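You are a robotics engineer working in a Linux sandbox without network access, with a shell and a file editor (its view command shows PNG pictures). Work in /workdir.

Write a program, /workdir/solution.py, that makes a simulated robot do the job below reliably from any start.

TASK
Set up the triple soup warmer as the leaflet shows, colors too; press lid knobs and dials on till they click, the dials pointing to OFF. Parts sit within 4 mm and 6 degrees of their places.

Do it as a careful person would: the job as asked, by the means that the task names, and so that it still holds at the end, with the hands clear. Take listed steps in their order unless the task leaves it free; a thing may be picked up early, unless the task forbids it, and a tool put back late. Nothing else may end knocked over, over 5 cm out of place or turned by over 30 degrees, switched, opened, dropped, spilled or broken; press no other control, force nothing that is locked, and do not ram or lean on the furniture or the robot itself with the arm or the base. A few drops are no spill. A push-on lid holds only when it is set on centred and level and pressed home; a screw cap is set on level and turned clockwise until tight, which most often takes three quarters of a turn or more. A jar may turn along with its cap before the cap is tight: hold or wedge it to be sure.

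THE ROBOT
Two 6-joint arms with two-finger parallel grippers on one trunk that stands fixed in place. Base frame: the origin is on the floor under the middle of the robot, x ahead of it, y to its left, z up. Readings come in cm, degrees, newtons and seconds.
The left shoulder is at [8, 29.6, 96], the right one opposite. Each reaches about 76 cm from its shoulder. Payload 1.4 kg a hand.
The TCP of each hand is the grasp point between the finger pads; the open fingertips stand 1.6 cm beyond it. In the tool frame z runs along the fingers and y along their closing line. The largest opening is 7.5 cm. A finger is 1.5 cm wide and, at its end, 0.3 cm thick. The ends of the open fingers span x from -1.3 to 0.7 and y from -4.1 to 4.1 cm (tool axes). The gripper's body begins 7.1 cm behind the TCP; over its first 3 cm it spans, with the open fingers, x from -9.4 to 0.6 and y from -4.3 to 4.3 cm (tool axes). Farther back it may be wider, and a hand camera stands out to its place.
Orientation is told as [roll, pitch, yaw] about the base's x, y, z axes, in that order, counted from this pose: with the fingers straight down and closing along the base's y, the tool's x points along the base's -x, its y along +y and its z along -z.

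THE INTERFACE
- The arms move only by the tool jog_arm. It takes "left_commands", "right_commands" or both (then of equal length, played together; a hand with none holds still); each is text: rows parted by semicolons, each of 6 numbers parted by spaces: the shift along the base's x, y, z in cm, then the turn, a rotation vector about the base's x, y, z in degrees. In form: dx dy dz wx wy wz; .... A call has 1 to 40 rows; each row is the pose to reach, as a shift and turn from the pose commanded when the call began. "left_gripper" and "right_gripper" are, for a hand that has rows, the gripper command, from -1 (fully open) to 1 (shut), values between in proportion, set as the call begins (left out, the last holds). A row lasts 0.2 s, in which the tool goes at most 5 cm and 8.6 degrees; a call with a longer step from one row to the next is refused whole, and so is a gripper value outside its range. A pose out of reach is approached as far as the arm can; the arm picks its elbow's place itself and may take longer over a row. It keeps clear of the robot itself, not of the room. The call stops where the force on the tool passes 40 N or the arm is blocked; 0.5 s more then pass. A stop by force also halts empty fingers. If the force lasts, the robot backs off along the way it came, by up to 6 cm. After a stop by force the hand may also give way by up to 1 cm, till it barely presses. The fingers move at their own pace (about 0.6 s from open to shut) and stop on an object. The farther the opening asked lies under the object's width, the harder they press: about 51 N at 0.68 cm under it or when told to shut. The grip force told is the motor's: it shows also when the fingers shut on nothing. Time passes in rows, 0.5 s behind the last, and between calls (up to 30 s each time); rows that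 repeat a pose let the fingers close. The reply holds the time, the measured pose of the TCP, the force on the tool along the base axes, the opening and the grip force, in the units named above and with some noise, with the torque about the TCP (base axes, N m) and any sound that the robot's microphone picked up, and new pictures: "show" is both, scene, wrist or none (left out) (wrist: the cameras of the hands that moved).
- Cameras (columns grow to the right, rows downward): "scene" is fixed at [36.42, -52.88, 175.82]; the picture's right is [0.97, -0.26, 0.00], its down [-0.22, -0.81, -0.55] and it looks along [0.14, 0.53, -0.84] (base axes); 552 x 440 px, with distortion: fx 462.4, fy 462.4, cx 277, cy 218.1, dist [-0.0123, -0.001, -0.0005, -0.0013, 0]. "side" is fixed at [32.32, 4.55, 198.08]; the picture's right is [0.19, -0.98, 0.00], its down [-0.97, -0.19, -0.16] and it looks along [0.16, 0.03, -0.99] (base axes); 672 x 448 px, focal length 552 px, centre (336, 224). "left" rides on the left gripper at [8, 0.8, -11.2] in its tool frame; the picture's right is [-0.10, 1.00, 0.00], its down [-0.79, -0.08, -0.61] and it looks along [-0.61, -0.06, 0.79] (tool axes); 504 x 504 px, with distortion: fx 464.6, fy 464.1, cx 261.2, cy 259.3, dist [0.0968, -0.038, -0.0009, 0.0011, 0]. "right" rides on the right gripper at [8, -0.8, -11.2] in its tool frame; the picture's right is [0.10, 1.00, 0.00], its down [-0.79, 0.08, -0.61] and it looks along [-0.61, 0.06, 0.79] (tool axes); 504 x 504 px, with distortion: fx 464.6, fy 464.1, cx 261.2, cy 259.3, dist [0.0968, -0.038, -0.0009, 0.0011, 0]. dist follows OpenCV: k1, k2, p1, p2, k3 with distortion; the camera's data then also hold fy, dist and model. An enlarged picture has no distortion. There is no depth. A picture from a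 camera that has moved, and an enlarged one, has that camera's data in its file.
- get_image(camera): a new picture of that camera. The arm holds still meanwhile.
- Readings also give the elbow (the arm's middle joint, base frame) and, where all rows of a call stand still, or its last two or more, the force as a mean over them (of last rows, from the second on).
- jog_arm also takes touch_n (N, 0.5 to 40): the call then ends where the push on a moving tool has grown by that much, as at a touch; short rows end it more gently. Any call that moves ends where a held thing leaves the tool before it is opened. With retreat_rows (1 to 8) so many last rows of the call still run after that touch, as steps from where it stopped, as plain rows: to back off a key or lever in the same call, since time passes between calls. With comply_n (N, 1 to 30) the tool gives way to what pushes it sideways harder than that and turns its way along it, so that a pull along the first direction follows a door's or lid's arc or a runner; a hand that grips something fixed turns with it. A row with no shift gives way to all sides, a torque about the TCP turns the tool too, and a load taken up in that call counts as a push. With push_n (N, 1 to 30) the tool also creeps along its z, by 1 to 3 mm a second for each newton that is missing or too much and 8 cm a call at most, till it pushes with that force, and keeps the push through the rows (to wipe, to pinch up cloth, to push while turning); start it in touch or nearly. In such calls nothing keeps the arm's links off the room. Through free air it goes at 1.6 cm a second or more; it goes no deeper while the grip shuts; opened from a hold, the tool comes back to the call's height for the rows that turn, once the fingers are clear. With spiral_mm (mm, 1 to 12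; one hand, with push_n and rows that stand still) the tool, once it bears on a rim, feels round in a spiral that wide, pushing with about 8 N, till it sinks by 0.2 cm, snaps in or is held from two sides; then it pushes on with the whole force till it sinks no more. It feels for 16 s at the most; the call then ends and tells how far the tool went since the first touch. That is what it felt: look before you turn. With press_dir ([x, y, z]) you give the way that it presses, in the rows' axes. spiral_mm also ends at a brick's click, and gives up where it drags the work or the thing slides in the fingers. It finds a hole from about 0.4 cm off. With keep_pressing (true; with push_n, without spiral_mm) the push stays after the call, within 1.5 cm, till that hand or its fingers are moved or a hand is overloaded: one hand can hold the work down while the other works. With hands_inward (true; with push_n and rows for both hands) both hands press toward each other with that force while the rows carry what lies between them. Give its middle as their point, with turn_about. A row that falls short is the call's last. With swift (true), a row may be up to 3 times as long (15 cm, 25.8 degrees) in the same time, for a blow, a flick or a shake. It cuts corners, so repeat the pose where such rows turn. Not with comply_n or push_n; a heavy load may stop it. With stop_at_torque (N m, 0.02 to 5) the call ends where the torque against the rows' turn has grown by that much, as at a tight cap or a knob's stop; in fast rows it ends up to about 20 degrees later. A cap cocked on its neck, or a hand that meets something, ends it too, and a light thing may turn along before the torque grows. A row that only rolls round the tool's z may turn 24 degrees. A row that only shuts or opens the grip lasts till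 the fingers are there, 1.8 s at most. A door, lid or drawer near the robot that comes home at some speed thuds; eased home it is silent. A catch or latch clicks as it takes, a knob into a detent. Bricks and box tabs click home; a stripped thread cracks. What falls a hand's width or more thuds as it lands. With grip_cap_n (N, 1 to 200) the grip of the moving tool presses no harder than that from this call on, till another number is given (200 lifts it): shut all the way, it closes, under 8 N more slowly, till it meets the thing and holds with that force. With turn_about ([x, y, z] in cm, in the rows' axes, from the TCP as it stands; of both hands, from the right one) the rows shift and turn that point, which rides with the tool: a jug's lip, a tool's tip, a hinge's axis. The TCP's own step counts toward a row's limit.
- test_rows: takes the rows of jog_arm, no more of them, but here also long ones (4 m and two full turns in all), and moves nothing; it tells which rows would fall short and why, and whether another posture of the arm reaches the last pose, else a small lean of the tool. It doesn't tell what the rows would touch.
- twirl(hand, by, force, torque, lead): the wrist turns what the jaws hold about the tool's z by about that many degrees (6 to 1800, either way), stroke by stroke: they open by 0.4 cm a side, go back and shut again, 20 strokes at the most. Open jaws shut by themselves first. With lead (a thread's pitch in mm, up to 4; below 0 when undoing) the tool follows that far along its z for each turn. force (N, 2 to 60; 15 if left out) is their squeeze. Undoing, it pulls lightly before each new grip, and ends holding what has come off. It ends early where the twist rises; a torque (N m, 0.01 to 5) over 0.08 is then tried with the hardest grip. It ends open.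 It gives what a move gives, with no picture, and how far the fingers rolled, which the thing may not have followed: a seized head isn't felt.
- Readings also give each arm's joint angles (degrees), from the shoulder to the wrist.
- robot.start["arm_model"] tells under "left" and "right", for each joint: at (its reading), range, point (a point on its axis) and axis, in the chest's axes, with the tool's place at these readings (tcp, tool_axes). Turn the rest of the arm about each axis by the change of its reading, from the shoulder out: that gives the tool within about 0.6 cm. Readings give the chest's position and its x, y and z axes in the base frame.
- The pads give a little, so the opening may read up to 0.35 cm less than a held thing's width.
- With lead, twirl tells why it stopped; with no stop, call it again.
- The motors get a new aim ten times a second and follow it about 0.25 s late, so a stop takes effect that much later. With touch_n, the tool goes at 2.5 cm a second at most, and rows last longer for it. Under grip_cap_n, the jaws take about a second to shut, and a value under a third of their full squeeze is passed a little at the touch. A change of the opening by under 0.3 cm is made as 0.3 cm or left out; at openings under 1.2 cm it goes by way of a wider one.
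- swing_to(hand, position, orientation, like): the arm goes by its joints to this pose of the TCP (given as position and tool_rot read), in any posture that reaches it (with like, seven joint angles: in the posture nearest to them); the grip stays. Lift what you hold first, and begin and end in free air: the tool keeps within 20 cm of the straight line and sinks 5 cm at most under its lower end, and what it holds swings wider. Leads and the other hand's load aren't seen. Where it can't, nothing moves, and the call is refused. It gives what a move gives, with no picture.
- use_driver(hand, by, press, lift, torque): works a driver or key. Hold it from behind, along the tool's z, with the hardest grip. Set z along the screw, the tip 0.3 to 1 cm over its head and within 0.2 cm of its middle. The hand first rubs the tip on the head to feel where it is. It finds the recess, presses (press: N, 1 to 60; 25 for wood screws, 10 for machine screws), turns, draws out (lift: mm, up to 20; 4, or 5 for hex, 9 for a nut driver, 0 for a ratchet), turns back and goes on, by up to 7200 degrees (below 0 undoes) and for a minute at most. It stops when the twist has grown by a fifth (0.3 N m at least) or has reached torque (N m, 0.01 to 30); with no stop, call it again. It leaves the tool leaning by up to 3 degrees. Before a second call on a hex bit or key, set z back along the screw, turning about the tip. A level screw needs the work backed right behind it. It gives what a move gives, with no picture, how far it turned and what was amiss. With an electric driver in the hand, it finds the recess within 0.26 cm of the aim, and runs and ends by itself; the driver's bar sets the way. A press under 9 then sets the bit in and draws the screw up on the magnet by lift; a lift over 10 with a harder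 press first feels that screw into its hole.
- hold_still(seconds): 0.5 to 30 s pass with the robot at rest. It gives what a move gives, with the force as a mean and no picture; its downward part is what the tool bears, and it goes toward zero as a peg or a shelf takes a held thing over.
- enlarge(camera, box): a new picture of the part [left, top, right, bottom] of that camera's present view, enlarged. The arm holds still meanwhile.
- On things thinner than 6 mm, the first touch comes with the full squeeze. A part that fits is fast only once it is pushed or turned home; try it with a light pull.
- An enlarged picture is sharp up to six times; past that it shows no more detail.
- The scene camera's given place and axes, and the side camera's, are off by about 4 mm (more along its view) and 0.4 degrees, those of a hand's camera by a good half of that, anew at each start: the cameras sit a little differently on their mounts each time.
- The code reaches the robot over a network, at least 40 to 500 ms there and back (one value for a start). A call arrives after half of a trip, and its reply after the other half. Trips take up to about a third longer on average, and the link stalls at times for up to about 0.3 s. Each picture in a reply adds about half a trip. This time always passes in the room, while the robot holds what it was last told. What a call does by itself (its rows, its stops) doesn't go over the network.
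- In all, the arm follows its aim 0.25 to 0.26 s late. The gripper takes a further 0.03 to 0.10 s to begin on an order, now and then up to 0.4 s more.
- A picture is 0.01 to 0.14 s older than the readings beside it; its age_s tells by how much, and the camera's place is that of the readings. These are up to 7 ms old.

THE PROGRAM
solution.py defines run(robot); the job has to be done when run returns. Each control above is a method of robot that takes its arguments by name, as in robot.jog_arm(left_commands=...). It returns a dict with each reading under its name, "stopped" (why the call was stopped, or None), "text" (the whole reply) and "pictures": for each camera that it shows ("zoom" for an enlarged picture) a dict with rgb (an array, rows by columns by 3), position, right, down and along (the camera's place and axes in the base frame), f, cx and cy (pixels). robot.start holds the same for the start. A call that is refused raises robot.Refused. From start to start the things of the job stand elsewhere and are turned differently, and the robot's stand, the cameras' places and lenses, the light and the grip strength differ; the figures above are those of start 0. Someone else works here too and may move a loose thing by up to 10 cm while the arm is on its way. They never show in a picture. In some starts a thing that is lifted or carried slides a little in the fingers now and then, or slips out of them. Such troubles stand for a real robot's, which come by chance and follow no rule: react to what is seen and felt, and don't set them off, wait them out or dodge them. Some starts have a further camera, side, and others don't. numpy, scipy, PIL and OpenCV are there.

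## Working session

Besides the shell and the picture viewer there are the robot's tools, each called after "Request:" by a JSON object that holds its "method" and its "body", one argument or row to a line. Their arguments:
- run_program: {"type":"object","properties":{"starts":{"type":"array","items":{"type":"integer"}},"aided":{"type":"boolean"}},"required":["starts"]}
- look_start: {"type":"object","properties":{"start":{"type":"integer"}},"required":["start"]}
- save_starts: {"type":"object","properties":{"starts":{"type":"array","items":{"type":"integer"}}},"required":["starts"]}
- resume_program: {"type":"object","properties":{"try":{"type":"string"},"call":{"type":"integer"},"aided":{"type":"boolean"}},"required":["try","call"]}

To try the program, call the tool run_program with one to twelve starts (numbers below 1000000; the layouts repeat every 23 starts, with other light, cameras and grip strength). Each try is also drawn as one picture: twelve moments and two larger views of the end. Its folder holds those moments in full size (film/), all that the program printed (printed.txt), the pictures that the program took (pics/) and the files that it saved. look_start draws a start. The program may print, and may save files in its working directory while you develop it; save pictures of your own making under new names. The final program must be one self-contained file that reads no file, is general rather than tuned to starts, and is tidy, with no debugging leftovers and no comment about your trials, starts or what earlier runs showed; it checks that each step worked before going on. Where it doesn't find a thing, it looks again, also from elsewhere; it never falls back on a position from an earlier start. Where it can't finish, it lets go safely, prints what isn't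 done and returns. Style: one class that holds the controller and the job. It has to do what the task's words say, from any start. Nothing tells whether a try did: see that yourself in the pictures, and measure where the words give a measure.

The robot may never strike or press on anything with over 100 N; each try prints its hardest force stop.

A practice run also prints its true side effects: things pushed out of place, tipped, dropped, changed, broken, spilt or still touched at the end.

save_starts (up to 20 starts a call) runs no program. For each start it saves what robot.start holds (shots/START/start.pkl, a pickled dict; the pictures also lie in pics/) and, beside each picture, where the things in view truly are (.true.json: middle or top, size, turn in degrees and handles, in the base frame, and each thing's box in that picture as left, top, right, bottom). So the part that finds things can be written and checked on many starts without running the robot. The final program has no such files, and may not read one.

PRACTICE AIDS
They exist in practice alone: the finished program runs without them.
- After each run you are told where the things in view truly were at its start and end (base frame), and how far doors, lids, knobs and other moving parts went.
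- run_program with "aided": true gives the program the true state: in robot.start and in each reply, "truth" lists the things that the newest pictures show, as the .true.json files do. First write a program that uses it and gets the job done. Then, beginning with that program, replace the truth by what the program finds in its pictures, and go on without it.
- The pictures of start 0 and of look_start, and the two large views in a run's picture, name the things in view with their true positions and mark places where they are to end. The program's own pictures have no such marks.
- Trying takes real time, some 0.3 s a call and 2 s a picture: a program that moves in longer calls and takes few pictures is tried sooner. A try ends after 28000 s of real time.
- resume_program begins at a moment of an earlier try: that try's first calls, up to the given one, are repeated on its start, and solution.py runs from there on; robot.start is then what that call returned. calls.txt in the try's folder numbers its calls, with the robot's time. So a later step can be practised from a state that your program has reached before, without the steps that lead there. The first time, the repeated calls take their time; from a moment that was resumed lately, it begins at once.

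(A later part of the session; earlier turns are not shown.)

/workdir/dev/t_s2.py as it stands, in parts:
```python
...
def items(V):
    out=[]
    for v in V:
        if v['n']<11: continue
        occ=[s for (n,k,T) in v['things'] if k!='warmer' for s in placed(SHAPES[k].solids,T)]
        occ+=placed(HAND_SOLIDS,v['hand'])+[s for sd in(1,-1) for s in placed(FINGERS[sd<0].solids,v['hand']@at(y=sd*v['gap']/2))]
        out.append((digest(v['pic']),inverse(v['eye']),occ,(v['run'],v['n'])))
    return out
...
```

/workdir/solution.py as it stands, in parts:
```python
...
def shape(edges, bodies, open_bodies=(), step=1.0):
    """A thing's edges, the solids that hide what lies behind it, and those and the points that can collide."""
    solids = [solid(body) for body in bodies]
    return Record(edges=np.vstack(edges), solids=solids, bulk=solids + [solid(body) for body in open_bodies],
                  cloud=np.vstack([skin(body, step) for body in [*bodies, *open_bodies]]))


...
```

Request:
{"method": "run_program", "body": {
  "starts": [165,166,167,168,169,170,171,172,173,174]
}}

```text
start 165: the program ran to its end; ended at 933 s after 480 calls; force stops 0; side effects: none; picture: runs/041_start165/film.png
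truly, at the start (base frame, cm): warmer base middle [64.8, 17.8, 77.6], turned -88.0 degrees; small cream crock middle [69.9, 52.6, 78.4], turned -77.0 degrees; small crock lid middle [63.7, -13.2, 76.8], turned -90.0 degrees; lid rest middle [44.9, 33.9, 78.9], turned -90.0 degrees; potato soup marker middle [44.9, -1.1, 76.7], turned -90.0 degrees; small red crock middle [52.8, 62.7, 78.4], turned -77.0 degrees; small crock lid middle [49.3, -26.8, 76.8], turned -90.0 degrees; lid rest middle [44.9, 26.9, 78.9], turned -90.0 degrees; chili soup marker middle [44.9, 12.9, 76.7], turned -90.0 degrees; small green crock middle [66.9, 65.9, 78.4], turned -77.0 degrees; small crock lid middle [63.7, -26.8, 76.8], turned -90.0 degrees; lid rest middle [44.9, 19.9, 78.9], turned -90.0 degrees; pea soup marker middle [44.9, 5.9, 76.7], turned -90.0 degrees; steel spoon cup middle [55.9, 49.4, 78.8], turned -77.0 degrees; black lid knob middle [52.0, -9.0, 76.0], turned -90.0 degrees; white heat dial middle [46.0, -9.0, 75.7], turned -65.0 degrees
truly, at the end (base frame, cm): warmer base middle [64.8, 17.8, 77.6], turned -88.0 degrees; small cream crock middle [64.8, 31.3, 79.2], turned -98.0 degrees; small crock lid middle [64.7, 31.2, 84.1], turned -25.0 degrees; lid rest middle [71.7, 31.6, 83.1], turned -88.0 degrees; potato soup marker middle [55.0, 34.1, 79.5], turned -87.0 degrees; small red crock middle [64.9, 17.8, 79.2], turned -113.0 degrees; small crock lid middle [65.1, 17.8, 84.1], turned -48.0 degrees; lid rest middle [72.8, 4.6, 83.1], turned -88.0 degrees; chili soup marker middle [55.5, 20.6, 79.5], turned -88.0 degrees; small green crock middle [65.8, 4.3, 79.2], turned -122.0 degrees; small crock lid middle [65.7, 4.2, 84.1], turned -90.0 degrees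; lid rest middle [72.2, 18.0, 83.1], turned -88.0 degrees; pea soup marker middle [55.9, 7.1, 79.5], turned -88.0 degrees; steel spoon cup middle [74.5, 11.4, 80.5], turned -104.0 degrees; black lid knob middle [64.7, 31.2, 86.2], turned -48.0 degrees; white heat dial middle [55.3, 27.5, 78.5], turned -87.0 degrees
The warmer is set up.

start 166: the program ran to its end; ended at 997 s after 489 calls; force stops 0; side effects: none; picture: runs/041_start166/film.png
truly, at the start (base frame, cm): warmer base middle [64.3, 18.0, 77.6], turned -90.0 degrees; small cream crock middle [64.1, 53.2, 78.4], turned -82.0 degrees; small crock lid middle [63.5, -13.1, 76.8], turned -92.0 degrees; lid rest middle [44.9, 34.9, 78.9], turned -90.0 degrees; potato soup marker middle [44.7, -0.1, 76.7], turned -90.0 degrees; small red crock middle [47.9, 64.5, 78.4], turned -82.0 degrees; small crock lid middle [48.6, -26.1, 76.8], turned -92.0 degrees; lid rest middle [44.8, 27.9, 78.9], turned -90.0 degrees; chili soup marker middle [44.8, 13.9, 76.7], turned -90.0 degrees; small green crock middle [62.1, 66.6, 78.4], turned -82.0 degrees; small crock lid middle [63.0, -26.6, 76.8], turned -92.0 degrees; lid rest middle [44.8, 20.9, 78.9], turned -90.0 degrees; pea soup marker middle [44.7, 6.9, 76.7], turned -90.0 degrees; steel spoon cup middle [49.9, 51.1, 78.8], turned -82.0 degrees; black lid knob middle [52.0, -8.4, 76.0], turned -92.0 degrees; white heat dial middle [46.0, -8.2, 75.7], turned -67.0 degrees
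truly, at the end (base frame, cm): warmer base middle [64.3, 18.0, 77.6], turned -90.0 degrees; small cream crock middle [64.5, 31.3, 79.2], turned -98.0 degrees; small crock lid middle [64.6, 17.9, 84.1], turned -47.0 degrees; lid rest middle [71.7, 31.5, 83.1], turned -90.0 degrees; potato soup marker middle [55.1, 34.7, 79.5], turned -90.0 degrees; small red crock middle [64.5, 17.8, 79.2], turned -137.0 degrees; small crock lid middle [64.6, 31.4, 84.1], turned -50.0 degrees; lid rest middle [71.8, 4.5, 83.1], turned -90.0 degrees; chili soup marker middle [55.1, 21.2, 79.5], turned -90.0 degrees; small green crock middle [64.7, 4.5, 79.2], turned -135.0 degrees; small crock lid middle [64.7, 4.5, 84.1], turned -91.0 degrees; lid rest middle [71.7, 18.0, 83.1], turned -90.0 degrees; pea soup marker middle [55.1, 7.7, 79.5], turned -90.0 degrees; steel spoon cup middle [73.6, 11.2, 80.5], turned -115.0 degrees; black lid knob middle [64.6, 31.4, 86.2], turned -48.0 degrees; white heat dial middle [55.2, 28.1, 78.5], turned -89.0 degrees
The warmer is set up.

start 167: the program ran to its end; ended at 1068 s after 490 calls; force stops 0; side effects: none; picture: runs/041_start167/film.png
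truly, at the start (base frame, cm): warmer base middle [64.8, 17.7, 77.6], turned -91.0 degrees; small cream crock middle [64.9, 53.9, 78.4], turned -80.0 degrees; small crock lid middle [63.7, -13.2, 76.8], turned -90.0 degrees; lid rest middle [44.4, 36.9, 78.9], turned -85.0 degrees; potato soup marker middle [47.2, 2.0, 76.7], turned -85.0 degrees; small red crock middle [48.3, 64.7, 78.4], turned -80.0 degrees; small crock lid middle [49.3, -26.8, 76.8], turned -90.0 degrees; lid rest middle [45.0, 29.9, 78.9], turned -85.0 degrees; chili soup marker middle [46.1, 16.0, 76.7], turned -85.0 degrees; small green crock middle [62.4, 67.3, 78.4], turned -80.0 degrees; small crock lid middle [63.7, -26.8, 76.8], turned -90.0 degrees; lid rest middle [45.5, 22.9, 78.9], turned -85.0 degrees; pea soup marker middle [46.7, 9.0, 76.7], turned -85.0 degrees; steel spoon cup middle [50.8, 51.3, 78.8], turned -80.0 degrees; black lid knob middle [52.0, -9.0, 76.0], turned -90.0 degrees; white heat dial middle [46.0, -9.0, 75.7], turned -65.0 degrees
truly, at the end (base frame, cm): warmer base middle [64.8, 17.6, 77.6], turned -91.0 degrees; small cream crock middle [65.3, 31.2, 79.2], turned -111.0 degrees; small crock lid middle [65.4, 31.3, 84.1], turned -29.0 degrees; lid rest middle [72.2, 17.6, 83.1], turned -90.0 degrees; potato soup marker middle [55.7, 34.4, 79.5], turned -91.0 degrees; small red crock middle [65.3, 17.8, 79.2], turned -125.0 degrees; small crock lid middle [65.1, 17.7, 84.1], turned -53.0 degrees; lid rest middle [72.3, 31.0, 83.1], turned -91.0 degrees; chili soup marker middle [55.6, 21.0, 79.5], turned -90.0 degrees; small green crock middle [65.0, 4.0, 79.2], turned -135.0 degrees; small crock lid middle [65.0, 4.1, 84.1], turned -74.0 degrees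; lid rest middle [72.1, 4.0, 83.1], turned -90.0 degrees; pea soup marker middle [55.4, 7.5, 79.5], turned -91.0 degrees; steel spoon cup middle [74.1, 10.8, 80.5], turned -106.0 degrees; black lid knob middle [65.4, 31.3, 86.2], turned -46.0 degrees; white heat dial middle [55.8, 27.8, 78.5], turned -91.0 degrees
the dial isn't where it was
The warmer is set up.

start 168: the program ran to its end; ended at 1105 s after 554 calls; force stops 0; side effects: none; picture: runs/041_start168/film.png
truly, at the start (base frame, cm): warmer base middle [64.8, 18.8, 77.6], turned -92.0 degrees; small cream crock middle [66.1, 55.0, 78.4], turned -79.0 degrees; small crock lid middle [63.7, -13.2, 76.8], turned -90.0 degrees; lid rest middle [44.8, 37.4, 78.9], turned -90.0 degrees; potato soup marker middle [44.7, 2.4, 76.7], turned -90.0 degrees; small red crock middle [49.4, 65.7, 78.4], turned -79.0 degrees; small crock lid middle [49.3, -26.8, 76.8], turned -90.0 degrees; lid rest middle [44.8, 30.4, 78.9], turned -90.0 degrees; chili soup marker middle [44.7, 16.4, 76.7], turned -90.0 degrees; small green crock middle [63.6, 68.4, 78.4], turned -79.0 degrees; small crock lid middle [63.7, -26.8, 76.8], turned -90.0 degrees; lid rest middle [44.8, 23.4, 78.9], turned -90.0 degrees; pea soup marker middle [44.7, 9.4, 76.7], turned -90.0 degrees; steel spoon cup middle [51.9, 52.4, 78.8], turned -79.0 degrees; black lid knob middle [52.0, -9.0, 76.0], turned -90.0 degrees; white heat dial middle [46.0, -9.0, 75.7], turned -65.0 degrees
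truly, at the end (base frame, cm): warmer base middle [64.8, 18.8, 77.6], turned -92.0 degrees; small cream crock middle [65.7, 32.5, 79.2], turned -112.0 degrees; small crock lid middle [65.8, 32.4, 84.1], turned -31.0 degrees; lid rest middle [72.8, 31.9, 83.1], turned -92.0 degrees; potato soup marker middle [56.3, 35.9, 79.5], turned -92.0 degrees; small red crock middle [65.0, 18.9, 79.2], turned -129.0 degrees; small crock lid middle [65.2, 18.9, 84.1], turned -61.0 degrees; lid rest middle [72.3, 18.5, 83.1], turned -92.0 degrees; chili soup marker middle [55.7, 22.4, 79.5], turned -92.0 degrees; small green crock middle [64.7, 5.1, 79.2], turned -129.0 degrees; small crock lid middle [64.7, 5.1, 84.1], turned -100.0 degrees; lid rest middle [71.7, 5.1, 83.1], turned -92.0 degrees; pea soup marker middle [55.2, 8.9, 79.5], turned -92.0 degrees; steel spoon cup middle [73.9, 11.7, 80.5], turned -108.0 degrees; black lid knob middle [65.8, 32.4, 86.2], turned -47.0 degrees; white heat dial middle [56.1, 29.2, 78.5], turned -92.0 degrees
the knob isn't where it was
The warmer is set up.

start 169: the program ran to its end; ended at 865 s after 483 calls; force stops 0; side effects: none; picture: runs/041_start169/film.png
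truly, at the start (base frame, cm): warmer base middle [64.7, 17.4, 77.6], turned -89.0 degrees; small cream crock middle [66.1, 52.8, 78.4], turned -82.0 degrees; small crock lid middle [63.7, -13.2, 76.8], turned -90.0 degrees; lid rest middle [46.1, 36.3, 78.9], turned -90.0 degrees; potato soup marker middle [45.9, 1.3, 76.7], turned -90.0 degrees; small red crock middle [50.1, 64.4, 78.4], turned -82.0 degrees; small crock lid middle [49.3, -26.8, 76.8], turned -90.0 degrees; lid rest middle [46.1, 29.3, 78.9], turned -90.0 degrees; chili soup marker middle [46.0, 15.3, 76.7], turned -90.0 degrees; small green crock middle [64.3, 66.3, 78.4], turned -82.0 degrees; small crock lid middle [63.7, -26.8, 76.8], turned -90.0 degrees; lid rest middle [46.0, 22.3, 78.9], turned -90.0 degrees; pea soup marker middle [45.9, 8.3, 76.7], turned -90.0 degrees; steel spoon cup middle [51.9, 50.9, 78.8], turned -82.0 degrees; black lid knob middle [52.0, -9.0, 76.0], turned -90.0 degrees; white heat dial middle [46.0, -9.0, 75.7], turned -65.0 degrees
truly, at the end (base frame, cm): warmer base middle [64.7, 17.4, 77.6], turned -89.0 degrees; small cream crock middle [64.6, 31.0, 79.2], turned -109.0 degrees; small crock lid middle [65.1, 17.5, 84.1], turned -43.0 degrees; lid rest middle [71.8, 31.0, 83.1], turned -89.0 degrees; potato soup marker middle [55.1, 33.8, 79.5], turned -89.0 degrees; small red crock middle [65.0, 17.6, 79.2], turned -122.0 degrees; small crock lid middle [64.6, 31.0, 84.1], turned -51.0 degrees; lid rest middle [72.5, 4.1, 83.1], turned -89.0 degrees; chili soup marker middle [55.5, 20.4, 79.5], turned -89.0 degrees; small green crock middle [65.2, 3.9, 79.2], turned -131.0 degrees; small crock lid middle [65.3, 3.8, 84.1], turned -105.0 degrees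; lid rest middle [72.2, 17.5, 83.1], turned -89.0 degrees; pea soup marker middle [55.8, 6.9, 79.5], turned -89.0 degrees; steel spoon cup middle [74.1, 10.8, 80.5], turned -113.0 degrees; black lid knob middle [64.6, 31.0, 86.2], turned -50.0 degrees; white heat dial middle [55.7, 13.7, 78.5], turned -88.0 degrees
The warmer is set up.

start 170: the program ran to its end; ended at 949 s after 470 calls; force stops 0; side effects: none; picture: runs/041_start170/film.png
truly, at the start (base frame, cm): warmer base middle [64.8, 18.9, 77.6], turned -87.0 degrees; small cream crock middle [65.3, 50.2, 78.4], turned -93.0 degrees; small crock lid middle [63.7, -13.2, 76.8], turned -90.0 degrees; lid rest middle [46.1, 34.2, 78.9], turned -90.0 degrees; potato soup marker middle [45.8, -0.8, 76.7], turned -90.0 degrees; small red crock middle [51.7, 64.6, 78.4], turned -93.0 degrees; small crock lid middle [49.3, -26.8, 76.8], turned -90.0 degrees; lid rest middle [46.0, 27.2, 78.9], turned -90.0 degrees; chili soup marker middle [45.9, 13.2, 76.7], turned -90.0 degrees; small green crock middle [66.1, 63.7, 78.4], turned -93.0 degrees; small crock lid middle [63.7, -26.8, 76.8], turned -90.0 degrees; lid rest middle [46.0, 20.2, 78.9], turned -90.0 degrees; pea soup marker middle [45.9, 6.2, 76.7], turned -90.0 degrees; steel spoon cup middle [50.9, 51.0, 78.8], turned -93.0 degrees; black lid knob middle [52.0, -9.0, 76.0], turned -90.0 degrees; white heat dial middle [46.0, -9.0, 75.7], turned -65.0 degrees
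truly, at the end (base frame, cm): warmer base middle [64.8, 18.9, 77.6], turned -87.0 degrees; small cream crock middle [64.3, 32.6, 79.2], turned -112.0 degrees; small crock lid middle [64.5, 32.5, 84.1], turned -27.0 degrees; lid rest middle [71.6, 32.7, 83.1], turned -88.0 degrees; potato soup marker middle [54.8, 35.1, 79.5], turned -88.0 degrees; small red crock middle [65.2, 19.1, 79.2], turned -138.0 degrees; small crock lid middle [65.2, 19.0, 84.1], turned -58.0 degrees; lid rest middle [72.9, 5.8, 83.1], turned -87.0 degrees; chili soup marker middle [55.4, 21.7, 79.5], turned -88.0 degrees; small green crock middle [65.8, 5.3, 79.2], turned -131.0 degrees; small crock lid middle [65.9, 5.4, 84.1], turned -88.0 degrees; lid rest middle [72.3, 19.3, 83.1], turned -87.0 degrees; pea soup marker middle [56.0, 8.2, 79.5], turned -87.0 degrees; steel spoon cup middle [74.4, 12.6, 80.5], turned -128.0 degrees; black lid knob middle [64.5, 32.5, 86.2], turned -50.0 degrees; white heat dial middle [55.8, 15.1, 78.5], turned -87.0 degrees
The warmer is set up.

start 171: the program ran to its end; ended at 1107 s after 546 calls; force stops 0; side effects: none; picture: runs/041_start171/film.png
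truly, at the start (base frame, cm): warmer base middle [64.3, 18.0, 77.6], turned -90.0 degrees; small cream crock middle [62.6, 52.8, 78.4], turned -92.0 degrees; small crock lid middle [65.5, -13.4, 76.8], turned -92.0 degrees; lid rest middle [46.6, 35.8, 78.9], turned -89.0 degrees; potato soup marker middle [47.1, 0.8, 76.7], turned -89.0 degrees; small red crock middle [48.8, 67.0, 78.4], turned -92.0 degrees; small crock lid middle [50.5, -26.4, 76.8], turned -92.0 degrees; lid rest middle [46.7, 28.8, 78.9], turned -89.0 degrees; chili soup marker middle [46.9, 14.8, 76.7], turned -89.0 degrees; small green crock middle [63.2, 66.4, 78.4], turned -92.0 degrees; small crock lid middle [64.9, -27.0, 76.8], turned -92.0 degrees; lid rest middle [46.8, 21.8, 78.9], turned -89.0 degrees; pea soup marker middle [47.0, 7.8, 76.7], turned -89.0 degrees; steel spoon cup middle [48.2, 53.4, 78.8], turned -92.0 degrees; black lid knob middle [54.0, -8.7, 76.0], turned -92.0 degrees; white heat dial middle [48.0, -8.5, 75.7], turned -67.0 degrees
truly, at the end (base frame, cm): warmer base middle [64.3, 18.0, 77.6], turned -90.0 degrees; small cream crock middle [64.5, 31.5, 79.2], turned -117.0 degrees; small crock lid middle [64.6, 18.0, 84.1], turned -51.0 degrees; lid rest middle [71.8, 31.5, 83.1], turned -90.0 degrees; potato soup marker middle [55.1, 34.7, 79.5], turned -90.0 degrees; small red crock middle [64.4, 18.0, 79.2], turned -139.0 degrees; small crock lid middle [64.5, 31.5, 84.1], turned -51.0 degrees; lid rest middle [71.7, 4.4, 83.1], turned -90.0 degrees; chili soup marker middle [55.1, 21.2, 79.5], turned -90.0 degrees; small green crock middle [64.5, 4.4, 79.2], turned -144.0 degrees; small crock lid middle [64.6, 4.3, 84.1], turned -90.0 degrees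; lid rest middle [71.8, 17.9, 83.1], turned -90.0 degrees; pea soup marker middle [55.1, 7.6, 79.5], turned -90.0 degrees; steel spoon cup middle [73.7, 11.1, 80.5], turned -130.0 degrees; black lid knob middle [64.5, 31.5, 86.2], turned -51.0 degrees; white heat dial middle [55.2, 14.6, 78.5], turned -88.0 degrees
the dial isn't where it was
The warmer is set up.

start 172: the program ran to its end; ended at 1008 s after 496 calls; force stops 0; side effects: none; picture: runs/041_start172/film.png
truly, at the start (base frame, cm): warmer base middle [64.3, 18.0, 77.6], turned -90.0 degrees; small cream crock middle [65.5, 49.6, 78.4], turned -98.0 degrees; small crock lid middle [63.7, -13.2, 76.8], turned -90.0 degrees; lid rest middle [44.9, 35.2, 78.9], turned -88.0 degrees; potato soup marker middle [46.3, 0.2, 76.7], turned -88.0 degrees; small red crock middle [53.0, 65.0, 78.4], turned -98.0 degrees; small crock lid middle [49.3, -26.8, 76.8], turned -90.0 degrees; lid rest middle [45.2, 28.2, 78.9], turned -88.0 degrees; chili soup marker middle [45.8, 14.2, 76.7], turned -88.0 degrees; small green crock middle [67.3, 63.1, 78.4], turned -98.0 degrees; small crock lid middle [63.7, -26.8, 76.8], turned -90.0 degrees; lid rest middle [45.5, 21.2, 78.9], turned -88.0 degrees; pea soup marker middle [46.0, 7.2, 76.7], turned -88.0 degrees; steel spoon cup middle [51.2, 51.5, 78.8], turned -98.0 degrees; black lid knob middle [52.0, -9.0, 76.0], turned -90.0 degrees; white heat dial middle [46.0, -9.0, 75.7], turned -65.0 degrees
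truly, at the end (base frame, cm): warmer base middle [64.3, 18.0, 77.6], turned -90.0 degrees; small cream crock middle [64.4, 31.6, 79.2], turned -126.0 degrees; small crock lid middle [64.5, 31.6, 84.1], turned -28.0 degrees; lid rest middle [71.7, 31.5, 83.1], turned -90.0 degrees; potato soup marker middle [55.1, 34.7, 79.5], turned -90.0 degrees; small red crock middle [64.7, 18.1, 79.2], turned -143.0 degrees; small crock lid middle [64.6, 18.0, 84.1], turned -59.0 degrees; lid rest middle [71.7, 4.5, 83.1], turned -90.0 degrees; chili soup marker middle [55.1, 21.2, 79.5], turned -90.0 degrees; small green crock middle [64.5, 4.4, 79.2], turned -139.0 degrees; small crock lid middle [64.5, 4.4, 84.1], turned -71.0 degrees; lid rest middle [71.7, 18.0, 83.1], turned -89.0 degrees; pea soup marker middle [55.1, 7.8, 79.5], turned -90.0 degrees; steel spoon cup middle [73.7, 11.3, 80.5], turned -130.0 degrees; black lid knob middle [64.5, 31.6, 86.2], turned -54.0 degrees; white heat dial middle [55.2, 28.1, 78.5], turned -89.0 degrees
The warmer is set up.

start 173: the program ran to its end; ended at 913 s after 482 calls; force stops 0; side effects: none; picture: runs/041_start173/film.png
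truly, at the start (base frame, cm): warmer base middle [64.5, 18.1, 77.6], turned -93.0 degrees; small cream crock middle [62.0, 53.6, 78.4], turned -93.0 degrees; small crock lid middle [63.7, -13.2, 76.8], turned -90.0 degrees; lid rest middle [45.0, 35.4, 78.9], turned -88.0 degrees; potato soup marker middle [46.0, 0.4, 76.7], turned -88.0 degrees; small red crock middle [48.4, 67.9, 78.4], turned -93.0 degrees; small crock lid middle [49.3, -26.8, 76.8], turned -90.0 degrees; lid rest middle [45.2, 28.4, 78.9], turned -88.0 degrees; chili soup marker middle [45.6, 14.4, 76.7], turned -88.0 degrees; small green crock middle [62.7, 67.2, 78.4], turned -93.0 degrees; small crock lid middle [63.7, -26.8, 76.8], turned -90.0 degrees; lid rest middle [45.4, 21.4, 78.9], turned -88.0 degrees; pea soup marker middle [45.8, 7.4, 76.7], turned -88.0 degrees; steel spoon cup middle [47.7, 54.3, 78.8], turned -93.0 degrees; black lid knob middle [52.0, -9.0, 76.0], turned -90.0 degrees; white heat dial middle [46.0, -9.0, 75.7], turned -65.0 degrees
truly, at the end (base frame, cm): warmer base middle [64.5, 18.1, 77.6], turned -93.0 degrees; small cream crock middle [65.6, 31.8, 79.2], turned -118.0 degrees; small crock lid middle [65.5, 31.7, 84.1], turned -31.0 degrees; lid rest middle [72.7, 31.2, 83.1], turned -92.0 degrees; potato soup marker middle [56.1, 35.2, 79.5], turned -93.0 degrees; small red crock middle [64.7, 18.3, 79.2], turned -145.0 degrees; small crock lid middle [64.7, 18.2, 84.1], turned -55.0 degrees; lid rest middle [71.4, 4.3, 83.1], turned -93.0 degrees; chili soup marker middle [55.5, 21.7, 79.5], turned -92.0 degrees; small green crock middle [64.4, 4.6, 79.2], turned -137.0 degrees; small crock lid middle [64.3, 4.5, 84.1], turned -77.0 degrees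; lid rest middle [72.0, 17.8, 83.1], turned -92.0 degrees; pea soup marker middle [54.9, 8.3, 79.5], turned -93.0 degrees; steel spoon cup middle [73.5, 11.0, 80.5], turned -125.0 degrees; black lid knob middle [65.5, 31.7, 86.2], turned -50.0 degrees; white heat dial middle [55.3, 15.2, 78.5], turned -92.0 degrees
The warmer is set up.

start 174: the program ran to its end; ended at 968 s after 508 calls; force stops 0; side effects: none; picture: runs/041_start174/film.png
truly, at the start (base frame, cm): warmer base middle [64.3, 18.0, 77.6], turned -90.0 degrees; small cream crock middle [63.7, 54.3, 78.4], turned -81.0 degrees; small crock lid middle [64.1, -13.1, 76.8], turned -92.0 degrees; lid rest middle [46.7, 35.5, 78.9], turned -93.0 degrees; potato soup marker middle [45.0, 0.6, 76.7], turned -93.0 degrees; small red crock middle [47.4, 65.6, 78.4], turned -81.0 degrees; small crock lid middle [49.2, -26.2, 76.8], turned -92.0 degrees; lid rest middle [46.4, 28.5, 78.9], turned -93.0 degrees; chili soup marker middle [45.7, 14.6, 76.7], turned -93.0 degrees; small green crock middle [61.6, 67.7, 78.4], turned -81.0 degrees; small crock lid middle [63.6, -26.7, 76.8], turned -92.0 degrees; lid rest middle [46.0, 21.5, 78.9], turned -93.0 degrees; pea soup marker middle [45.3, 7.6, 76.7], turned -93.0 degrees; steel spoon cup middle [49.4, 52.1, 78.8], turned -81.0 degrees; black lid knob middle [52.6, -8.5, 76.0], turned -92.0 degrees; white heat dial middle [46.6, -8.3, 75.7], turned -67.0 degrees
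truly, at the end (base frame, cm): warmer base middle [64.3, 18.0, 77.6], turned -90.0 degrees; small cream crock middle [64.5, 31.7, 79.2], turned -112.0 degrees; small crock lid middle [64.6, 31.8, 84.1], turned -38.0 degrees; lid rest middle [71.8, 31.5, 83.1], turned -90.0 degrees; potato soup marker middle [55.1, 34.7, 79.5], turned -91.0 degrees; small red crock middle [64.6, 18.1, 79.2], turned -123.0 degrees; small crock lid middle [64.5, 18.1, 84.1], turned -58.0 degrees; lid rest middle [71.7, 4.5, 83.1], turned -90.0 degrees; chili soup marker middle [55.1, 21.2, 79.5], turned -90.0 degrees; small green crock middle [64.6, 4.5, 79.2], turned -125.0 degrees; small crock lid middle [64.6, 4.5, 84.1], turned -89.0 degrees; lid rest middle [71.7, 18.1, 83.1], turned -90.0 degrees; pea soup marker middle [55.1, 7.7, 79.5], turned -89.0 degrees; steel spoon cup middle [73.7, 11.3, 80.5], turned -117.0 degrees; black lid knob middle [64.6, 31.8, 86.2], turned -47.0 degrees; white heat dial middle [55.2, 14.6, 78.5], turned -90.0 degrees
The warmer is set up.
```

```bash
cd /workdir; cat dev/t_final.py | head -80; ls runs/041_start165 runs/041_start165/film; cat dev/psheet.py
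```

```text
import numpy as np
# warmer x y yaw; crock x3; lid x3; rest x3; marker x3; cup; knob; dial
T={130:"64.3 18.0 -90|64.7 31.5 64.7 18.1 64.6 4.3|64.8 31.5 64.7 18.0 64.7 4.3|71.8 31.4 71.8 4.5 71.7 17.9|55.2 34.7 55.1 21.1 55.1 7.7|73.7 11.3|64.8 31.5|55.2 14.6",
131:"64.3 18.3 -87|63.9 31.8 64.5 18.4 65.3 4.6|64.5 18.4 64.0 31.8 65.3 4.7|71.2 32.1 72.4 5.1 71.8 18.6|54.4 34.5 55.0 21.1 55.6 7.5|74.0 12.0|64.0 31.8|55.4 14.5",
132:"64.3 18.0 -90|64.8 31.5 64.4 18.0 64.8 4.4|64.5 18.0 64.7 31.5 64.7 4.4|71.7 31.4 71.7 4.5 71.7 17.9|55.1 34.6 55.1 21.1 55.1 7.7|73.8 11.2|64.7 31.5|55.2 28.1",
133:"64.3 18.0 -90|64.5 31.6 64.5 17.9 64.6 4.5|64.5 17.9 64.7 31.5 64.6 4.4|71.8 31.5 71.7 4.5 71.8 18.0|55.1 34.7 55.1 21.2 55.0 7.8|73.6 11.3|64.7 31.5|55.2 14.6",
134:"64.3 18.0 -90|64.6 31.4 64.4 18.1 64.7 4.4|64.5 18.0 64.8 31.3 64.7 4.3|71.8 31.5 71.8 4.5 71.8 18.0|55.1 34.7 55.1 21.2 55.1 7.7|73.6 11.2|64.8 31.3|55.2 28.1",
135:"64.3 18.3 -93|65.2 31.8 64.7 18.3 63.9 4.6|64.7 18.3 65.2 31.9 63.9 4.7|72.4 31.4 71.1 4.4 71.7 17.9|55.9 35.4 55.3 22.0 54.5 8.4|73.3 11.1|65.2 31.9|55.7 28.8",
136:"64.2 16.9 -90|64.5 30.2 64.3 16.8 64.5 3.2|64.5 30.3 64.4 16.9 64.5 3.3|71.6 16.9 71.6 30.3 71.7 3.3|55.0 33.6 55.0 20.1 54.9 6.6|73.4 10.1|64.5 30.3|55.0 27.0",
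137:"64.7 17.3 -89.6|64.8 30.9 64.9 17.5 64.9 3.9|64.9 17.5 64.8 30.7 64.9 3.8|72.1 30.9 72.3 3.9 72.2 17.3|55.4 33.9 55.5 20.5 55.6 7.0|74.1 10.6|64.8 30.7|55.6 27.3",
138:"64.3 18.0 -90|64.4 31.5 64.7 18.1 64.5 4.3|64.4 31.5 64.7 18.1 64.5 4.4|71.7 31.5 71.7 4.5 71.8 18.0|55.1 34.7 55.1 21.2 55.1 7.7|73.6 11.3|64.4 31.5|55.2 14.6",
139:"64.3 18.0 -90|64.8 31.7 64.6 18.1 64.7 4.3|64.7 31.5 64.7 18.1 64.6 4.3|71.7 31.5 71.7 4.5 71.7 18.0|55.1 34.6 55.1 21.2 55.1 7.7|73.6 11.2|64.7 31.5|55.2 28.1",
140:"64.4 18.4 -89|64.5 32.0 64.7 18.5 64.7 5.0|64.7 18.4 64.6 32.0 64.8 5.0|71.6 32.0 72.1 5.1 71.8 18.6|54.9 34.9 55.1 21.4 55.3 8.0|73.8 11.8|64.6 32.0|55.4 14.8",
141:"64.5 19.4 -89.6|65.0 33.0 64.9 19.6 64.7 5.9|64.9 33.0 64.9 19.5 64.7 5.9|72.0 32.9 72.1 6.0 72.0 19.5|55.3 36.1 55.3 22.7 55.3 9.1|73.8 12.8|64.9 33.0|55.5 16.0"}
B=np.array([13.5,0,-13.5]);S=[np.c_[0*B+x,B+y] for x,y in((0,0),(0,0),(7.17,0),(-9.5,3.2))]+[np.array([[9.03,-6.77]]),np.c_[0*B,B],np.c_[0*B-9.4,B-3.4]]
for k,s in T.items():
    p=[np.array(x.split(),float) for x in s.split('|')];a=np.radians(p[0][2]+90);R=np.array([[np.cos(a),-np.sin(a)],[np.sin(a),np.cos(a)]])
    print(k,*['%s %.2f'%(n,np.linalg.norm(((q.reshape(-1,2)-p[0][:2])@R-(.32,0))[:,None]-seat,axis=2).min(1).max()) for n,q,seat in zip('crock lid rest marker cup knob dial'.split(),p[1:],S)])
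runs/041_start165:
calls.txt
film
film.png
pics
printed.txt
solution.py

runs/041_start165/film:
00_0s.png
01_47s.png
02_72s.png
03_120s.png
04_155s.png
05_219s.png
06_276s.png
07_395s.png
08_492s.png
09_682s.png
10_804s.png
11_933s.png
import sys,glob,cv2,numpy as np
d=sys.argv[1];ns=[int(x) for x in sys.argv[2].split(',')];cols=int(sys.argv[3]);S=int(sys.argv[4])
ims=[]
for n in ns:
    for f in sorted(glob.glob(f'/workdir/runs/{d}/pics/{n:03d}_*.png')):
        im=cv2.imread(f);k=S/max(im.shape[:2]);im=cv2.resize(im,None,fx=k,fy=k,interpolation=cv2.INTER_AREA);c=np.zeros((S,S,3),np.uint8);c[:im.shape[0],:im.shape[1]]=im
        cv2.putText(c,f.split('/')[-1][:-4],(3,16),0,.55,(0,255,255),2);ims.append(c)
while len(ims)%cols: ims.append(ims[0]*0)
cv2.imwrite('/workdir/v/s.png',np.vstack([np.hstack(ims[i:i+cols]) for i in range(0,len(ims),cols)]))
```

View /workdir/runs/041_start165/film.png

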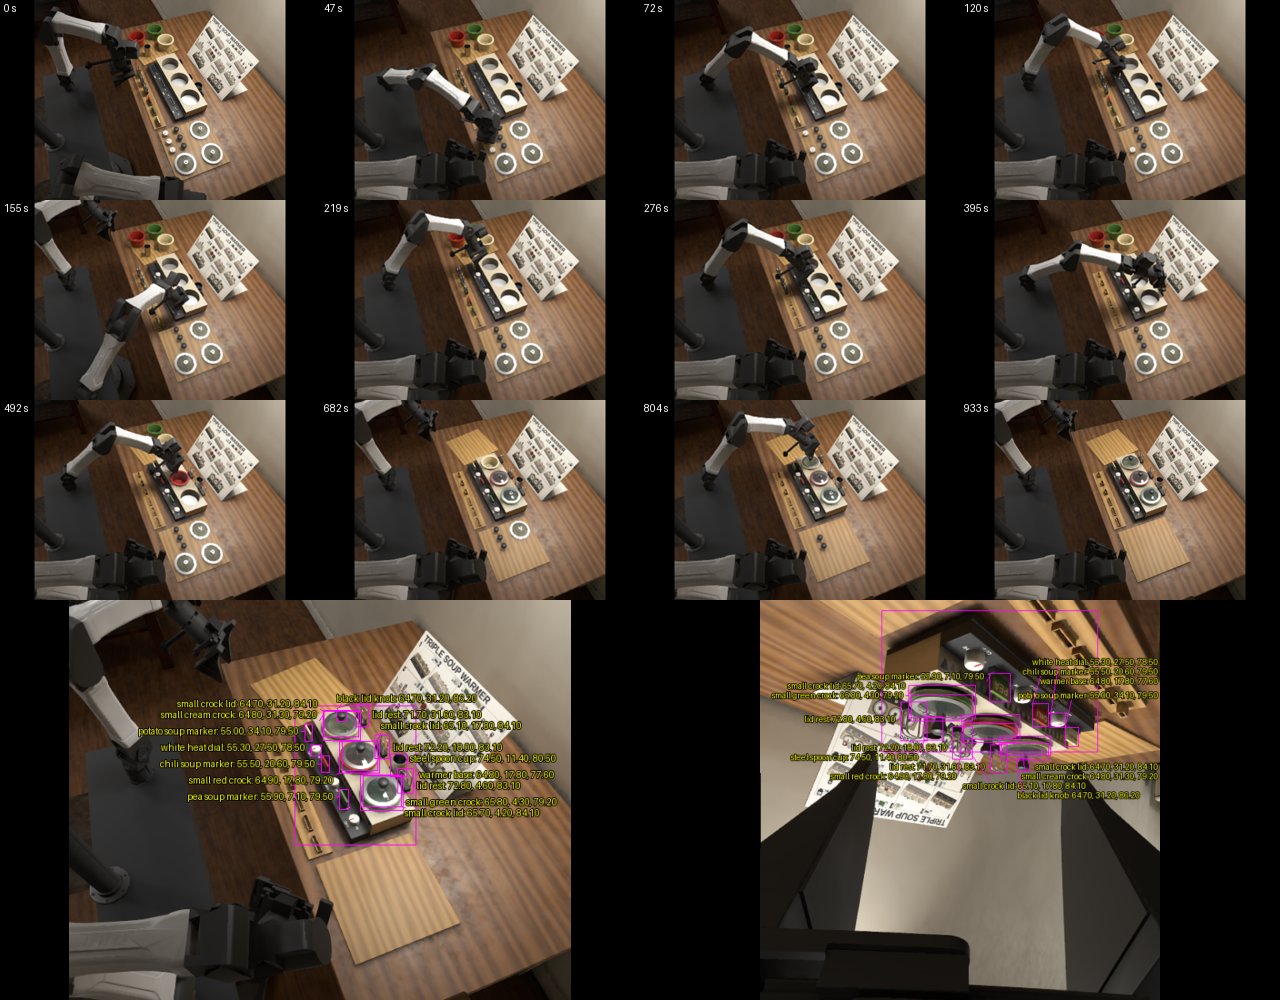

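```bash
cd /workdir; cat > dev/t_final41.py <<'EOF'
import numpy as np
T={165:"64.8 17.8 -88|64.8 31.3 64.9 17.8 65.8 4.3|64.7 31.2 65.1 17.8 65.7 4.2|71.7 31.6 72.8 4.6 72.2 18.0|55.0 34.1 55.5 20.6 55.9 7.1|74.5 11.4|64.7 31.2|55.3 27.5",
166:"64.3 18.0 -90|64.5 31.3 64.5 17.8 64.7 4.5|64.6 17.9 64.6 31.4 64.7 4.5|71.7 31.5 71.8 4.5 71.7 18.0|55.1 34.7 55.1 21.2 55.1 7.7|73.6 11.2|64.6 31.4|55.2 28.1",
167:"64.8 17.6 -91|65.3 31.2 65.3 17.8 65.0 4.0|65.4 31.3 65.1 17.7 65.0 4.1|72.2 17.6 72.3 31.0 72.1 4.0|55.7 34.4 55.6 21.0 55.4 7.5|74.1 10.8|65.4 31.3|55.8 27.8",
168:"64.8 18.8 -92|65.7 32.5 65.0 18.9 64.7 5.1|65.8 32.4 65.2 18.9 64.7 5.1|72.8 31.9 72.3 18.5 71.7 5.1|56.3 35.9 55.7 22.4 55.2 8.9|73.9 11.7|65.8 32.4|56.1 29.2",
169:"64.7 17.4 -89|64.6 31.0 65.0 17.6 65.2 3.9|65.1 17.5 64.6 31.0 65.3 3.8|71.8 31.0 72.5 4.1 72.2 17.5|55.1 33.8 55.5 20.4 55.8 6.9|74.1 10.8|64.6 31.0|55.7 13.7",
170:"64.8 18.9 -87|64.3 32.6 65.2 19.1 65.8 5.3|64.5 32.5 65.2 19.0 65.9 5.4|71.6 32.7 72.9 5.8 72.3 19.3|54.8 35.1 55.4 21.7 56.0 8.2|74.4 12.6|64.5 32.5|55.8 15.1",
171:"64.3 18.0 -90|64.5 31.5 64.4 18.0 64.5 4.4|64.6 18.0 64.5 31.5 64.6 4.3|71.8 31.5 71.7 4.4 71.8 17.9|55.1 34.7 55.1 21.2 55.1 7.6|73.7 11.1|64.5 31.5|55.2 14.6",
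172:"64.3 18.0 -90|64.4 31.6 64.7 18.1 64.5 4.4|64.5 31.6 64.6 18.0 64.5 4.4|71.7 31.5 71.7 4.5 71.7 18.0|55.1 34.7 55.1 21.2 55.1 7.8|73.7 11.3|64.5 31.6|55.2 28.1",
173:"64.5 18.1 -93|65.6 31.8 64.7 18.3 64.4 4.6|65.5 31.7 64.7 18.2 64.3 4.5|72.7 31.2 71.4 4.3 72.0 17.8|56.1 35.2 55.5 21.7 54.9 8.3|73.5 11.0|65.5 31.7|55.3 15.2",
174:"64.3 18.0 -90|64.5 31.7 64.6 18.1 64.6 4.5|64.6 31.8 64.5 18.1 64.6 4.5|71.8 31.5 71.7 4.5 71.7 18.1|55.1 34.7 55.1 21.2 55.1 7.7|73.7 11.3|64.6 31.8|55.2 14.6"}
B=np.array([13.5,0,-13.5]);S=[np.c_[0*B+x,B+y] for x,y in((0,0),(0,0),(7.17,0),(-9.5,3.2))]+[np.array([[9.03,-6.77]]),np.c_[0*B,B],np.c_[0*B-9.4,B-3.4]]
def off(p,yaw):
    a=np.radians(yaw+90);R=np.array([[np.cos(a),-np.sin(a)],[np.sin(a),np.cos(a)]])
    return [np.linalg.norm(((q.reshape(-1,2)-p[0][:2])@R-(.32,0))[:,None]-seat,axis=2).min(1).max() for q,seat in zip(p[1:],S)]
for k,s in T.items():
    p=[np.array(x.split(),float) for x in s.split('|')]
    # the warmer's turn is told in whole degrees: take the one within rounding that the fixed parts bear out
    ys=p[0][2]+np.linspace(-.5,.5,11); y=min(ys,key=lambda y:sum(off(p,y)[i] for i in (2,3,6)))
    print(k,'as told:',*['%s %.2f'%x for x in zip('crock lid rest marker cup knob dial'.split(),off(p,p[0][2]))],'| fitted turn %.1f: worst %.2f'%(y,max(off(p,y))))
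EOF
python3 dev/t_final41.py
for s in 165 166 167 168 169 170 171 172 173 174; do echo "$s: $(ls runs/041_start$s/pics/*.png | tail -4 | xargs -n1 basename | tr '\n' ' ')  clicks: $(grep -ci click runs/041_start$s/calls.txt) thuds: $(grep -ci thud runs/041_start$s/calls.txt)"; done
tail -5 runs/041_start165/calls.txt | cut -c1-250; cmp solution.py runs/041_start165/solution.py && echo same
```

```text
165 as told: crock 0.22 lid 0.16 rest 0.12 marker 0.12 cup 0.13 knob 0.12 dial 0.11 | fitted turn -87.7: worst 0.22
166 as told: crock 0.23 lid 0.10 rest 0.09 marker 0.02 cup 0.06 knob 0.10 dial 0.02 | fitted turn -90.0: worst 0.23
167 as told: crock 0.27 lid 0.21 rest 0.23 marker 0.22 cup 0.15 knob 0.21 dial 0.11 | fitted turn -90.6: worst 0.27
168 as told: crock 0.24 lid 0.24 rest 0.14 marker 0.13 cup 0.01 knob 0.24 dial 0.02 | fitted turn -92.2: worst 0.23
169 as told: crock 0.21 lid 0.21 rest 0.16 marker 0.19 cup 0.07 knob 0.21 dial 0.14 | fitted turn -88.5: worst 0.19
170 as told: crock 0.23 lid 0.13 rest 0.09 marker 0.18 cup 0.10 knob 0.13 dial 0.13 | fitted turn -87.4: worst 0.29
171 as told: crock 0.22 lid 0.20 rest 0.13 marker 0.10 cup 0.14 knob 0.12 dial 0.02 | fitted turn -90.1: worst 0.22
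172 as told: crock 0.24 lid 0.16 rest 0.09 marker 0.10 cup 0.09 knob 0.16 dial 0.02 | fitted turn -90.0: worst 0.24
173 as told: crock 0.29 lid 0.21 rest 0.15 marker 0.12 cup 0.15 knob 0.14 dial 0.05 | fitted turn -92.8: worst 0.26
174 as told: crock 0.23 lid 0.30 rest 0.13 marker 0.02 cup 0.09 knob 0.30 dial 0.02 | fitted turn -90.0: worst 0.30
165: 527_zoom.png 528_zoom.png 529_zoom.png 530_zoom.png   clicks: 0 thuds: 0
166: 537_zoom.png 538_zoom.png 539_zoom.png 540_zoom.png   clicks: 0 thuds: 0
167: 536_zoom.png 537_zoom.png 538_zoom.png 539_zoom.png   clicks: 0 thuds: 0
168: 603_zoom.png 604_zoom.png 605_zoom.png 606_zoom.png   clicks: 0 thuds: 0
169: 529_zoom.png 530_zoom.png 531_zoom.png 532_zoom.png   clicks: 0 thuds: 0
170: 517_zoom.png 518_zoom.png 519_zoom.png 520_zoom.png   clicks: 0 thuds: 0
171: 591_zoom.png 592_zoom.png 593_zoom.png 594_zoom.png   clicks: 0 thuds: 0
172: 543_zoom.png 544_zoom.png 545_zoom.png 546_zoom.png   clicks: 0 thuds: 0
173: 527_zoom.png 528_zoom.png 529_zoom.png 531_zoom.png   clicks: 0 thuds: 0
174: 553_zoom.png 554_zoom.png 555_zoom.png 556_zoom.png   clicks: 0 thuds: 0
476 928.1 s enlarge
477 929.5 s enlarge
478 930.5 s enlarge
479 931.7 s enlarge
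480 932.6 s enlarge
same
```

```bash
cd /workdir; python3 - <<'EOF'
import glob,cv2,numpy as np
for name,ss in (('a',range(165,170)),('b',range(170,175))):
    rows=[]
    for s in ss:
        fs=sorted(glob.glob(f'runs/041_start{s}/pics/*_zoom.png'))[-7:]
        ims=[]
        for f in fs:
            im=cv2.imread(f);S=250;k=S/max(im.shape[:2]);im=cv2.resize(im,None,fx=k,fy=k,interpolation=cv2.INTER_AREA)
            c=np.zeros((S,S,3),np.uint8);c[:im.shape[0],:im.shape[1]]=im
            cv2.putText(c,f'{s} '+f.split('/')[-1][:3],(3,16),0,.55,(0,255,255),2);ims.append(c)
        rows.append(np.hstack(ims))
    cv2.imwrite(f'v/end41{name}.png',np.vstack(rows))
ims=[]
for s in range(165,175):
    f=sorted(glob.glob(f'runs/041_start{s}/film/*.png'))[-1]
    im=cv2.imread(f);h,w=im.shape[:2]
    im=im[int(h*.08):int(h*.78),int(w*.3):int(w*.85)]
    im=cv2.resize(im,(380,385),interpolation=cv2.INTER_CUBIC);cv2.putText(im,str(s),(3,18),0,.6,(0,255,255),2);ims.append(im)
cv2.imwrite('v/end41c.png',np.vstack([np.hstack(ims[:5]),np.hstack(ims[5:])]))
EOF
grep -n -i "click" solution.py | head -20; for s in 165 166 167 168 169 170 171 172 173 174; do echo "$s: $(cat runs/041_start$s/printed.txt | tr '\n' ';')"; done
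```

```text
165: The warmer is set up.;
166: The warmer is set up.;
167: the dial isn't where it was;The warmer is set up.;
168: the knob isn't where it was;The warmer is set up.;
169: The warmer is set up.;
170: The warmer is set up.;
171: the dial isn't where it was;The warmer is set up.;
172: The warmer is set up.;
173: The warmer is set up.;
174: The warmer is set up.;
```

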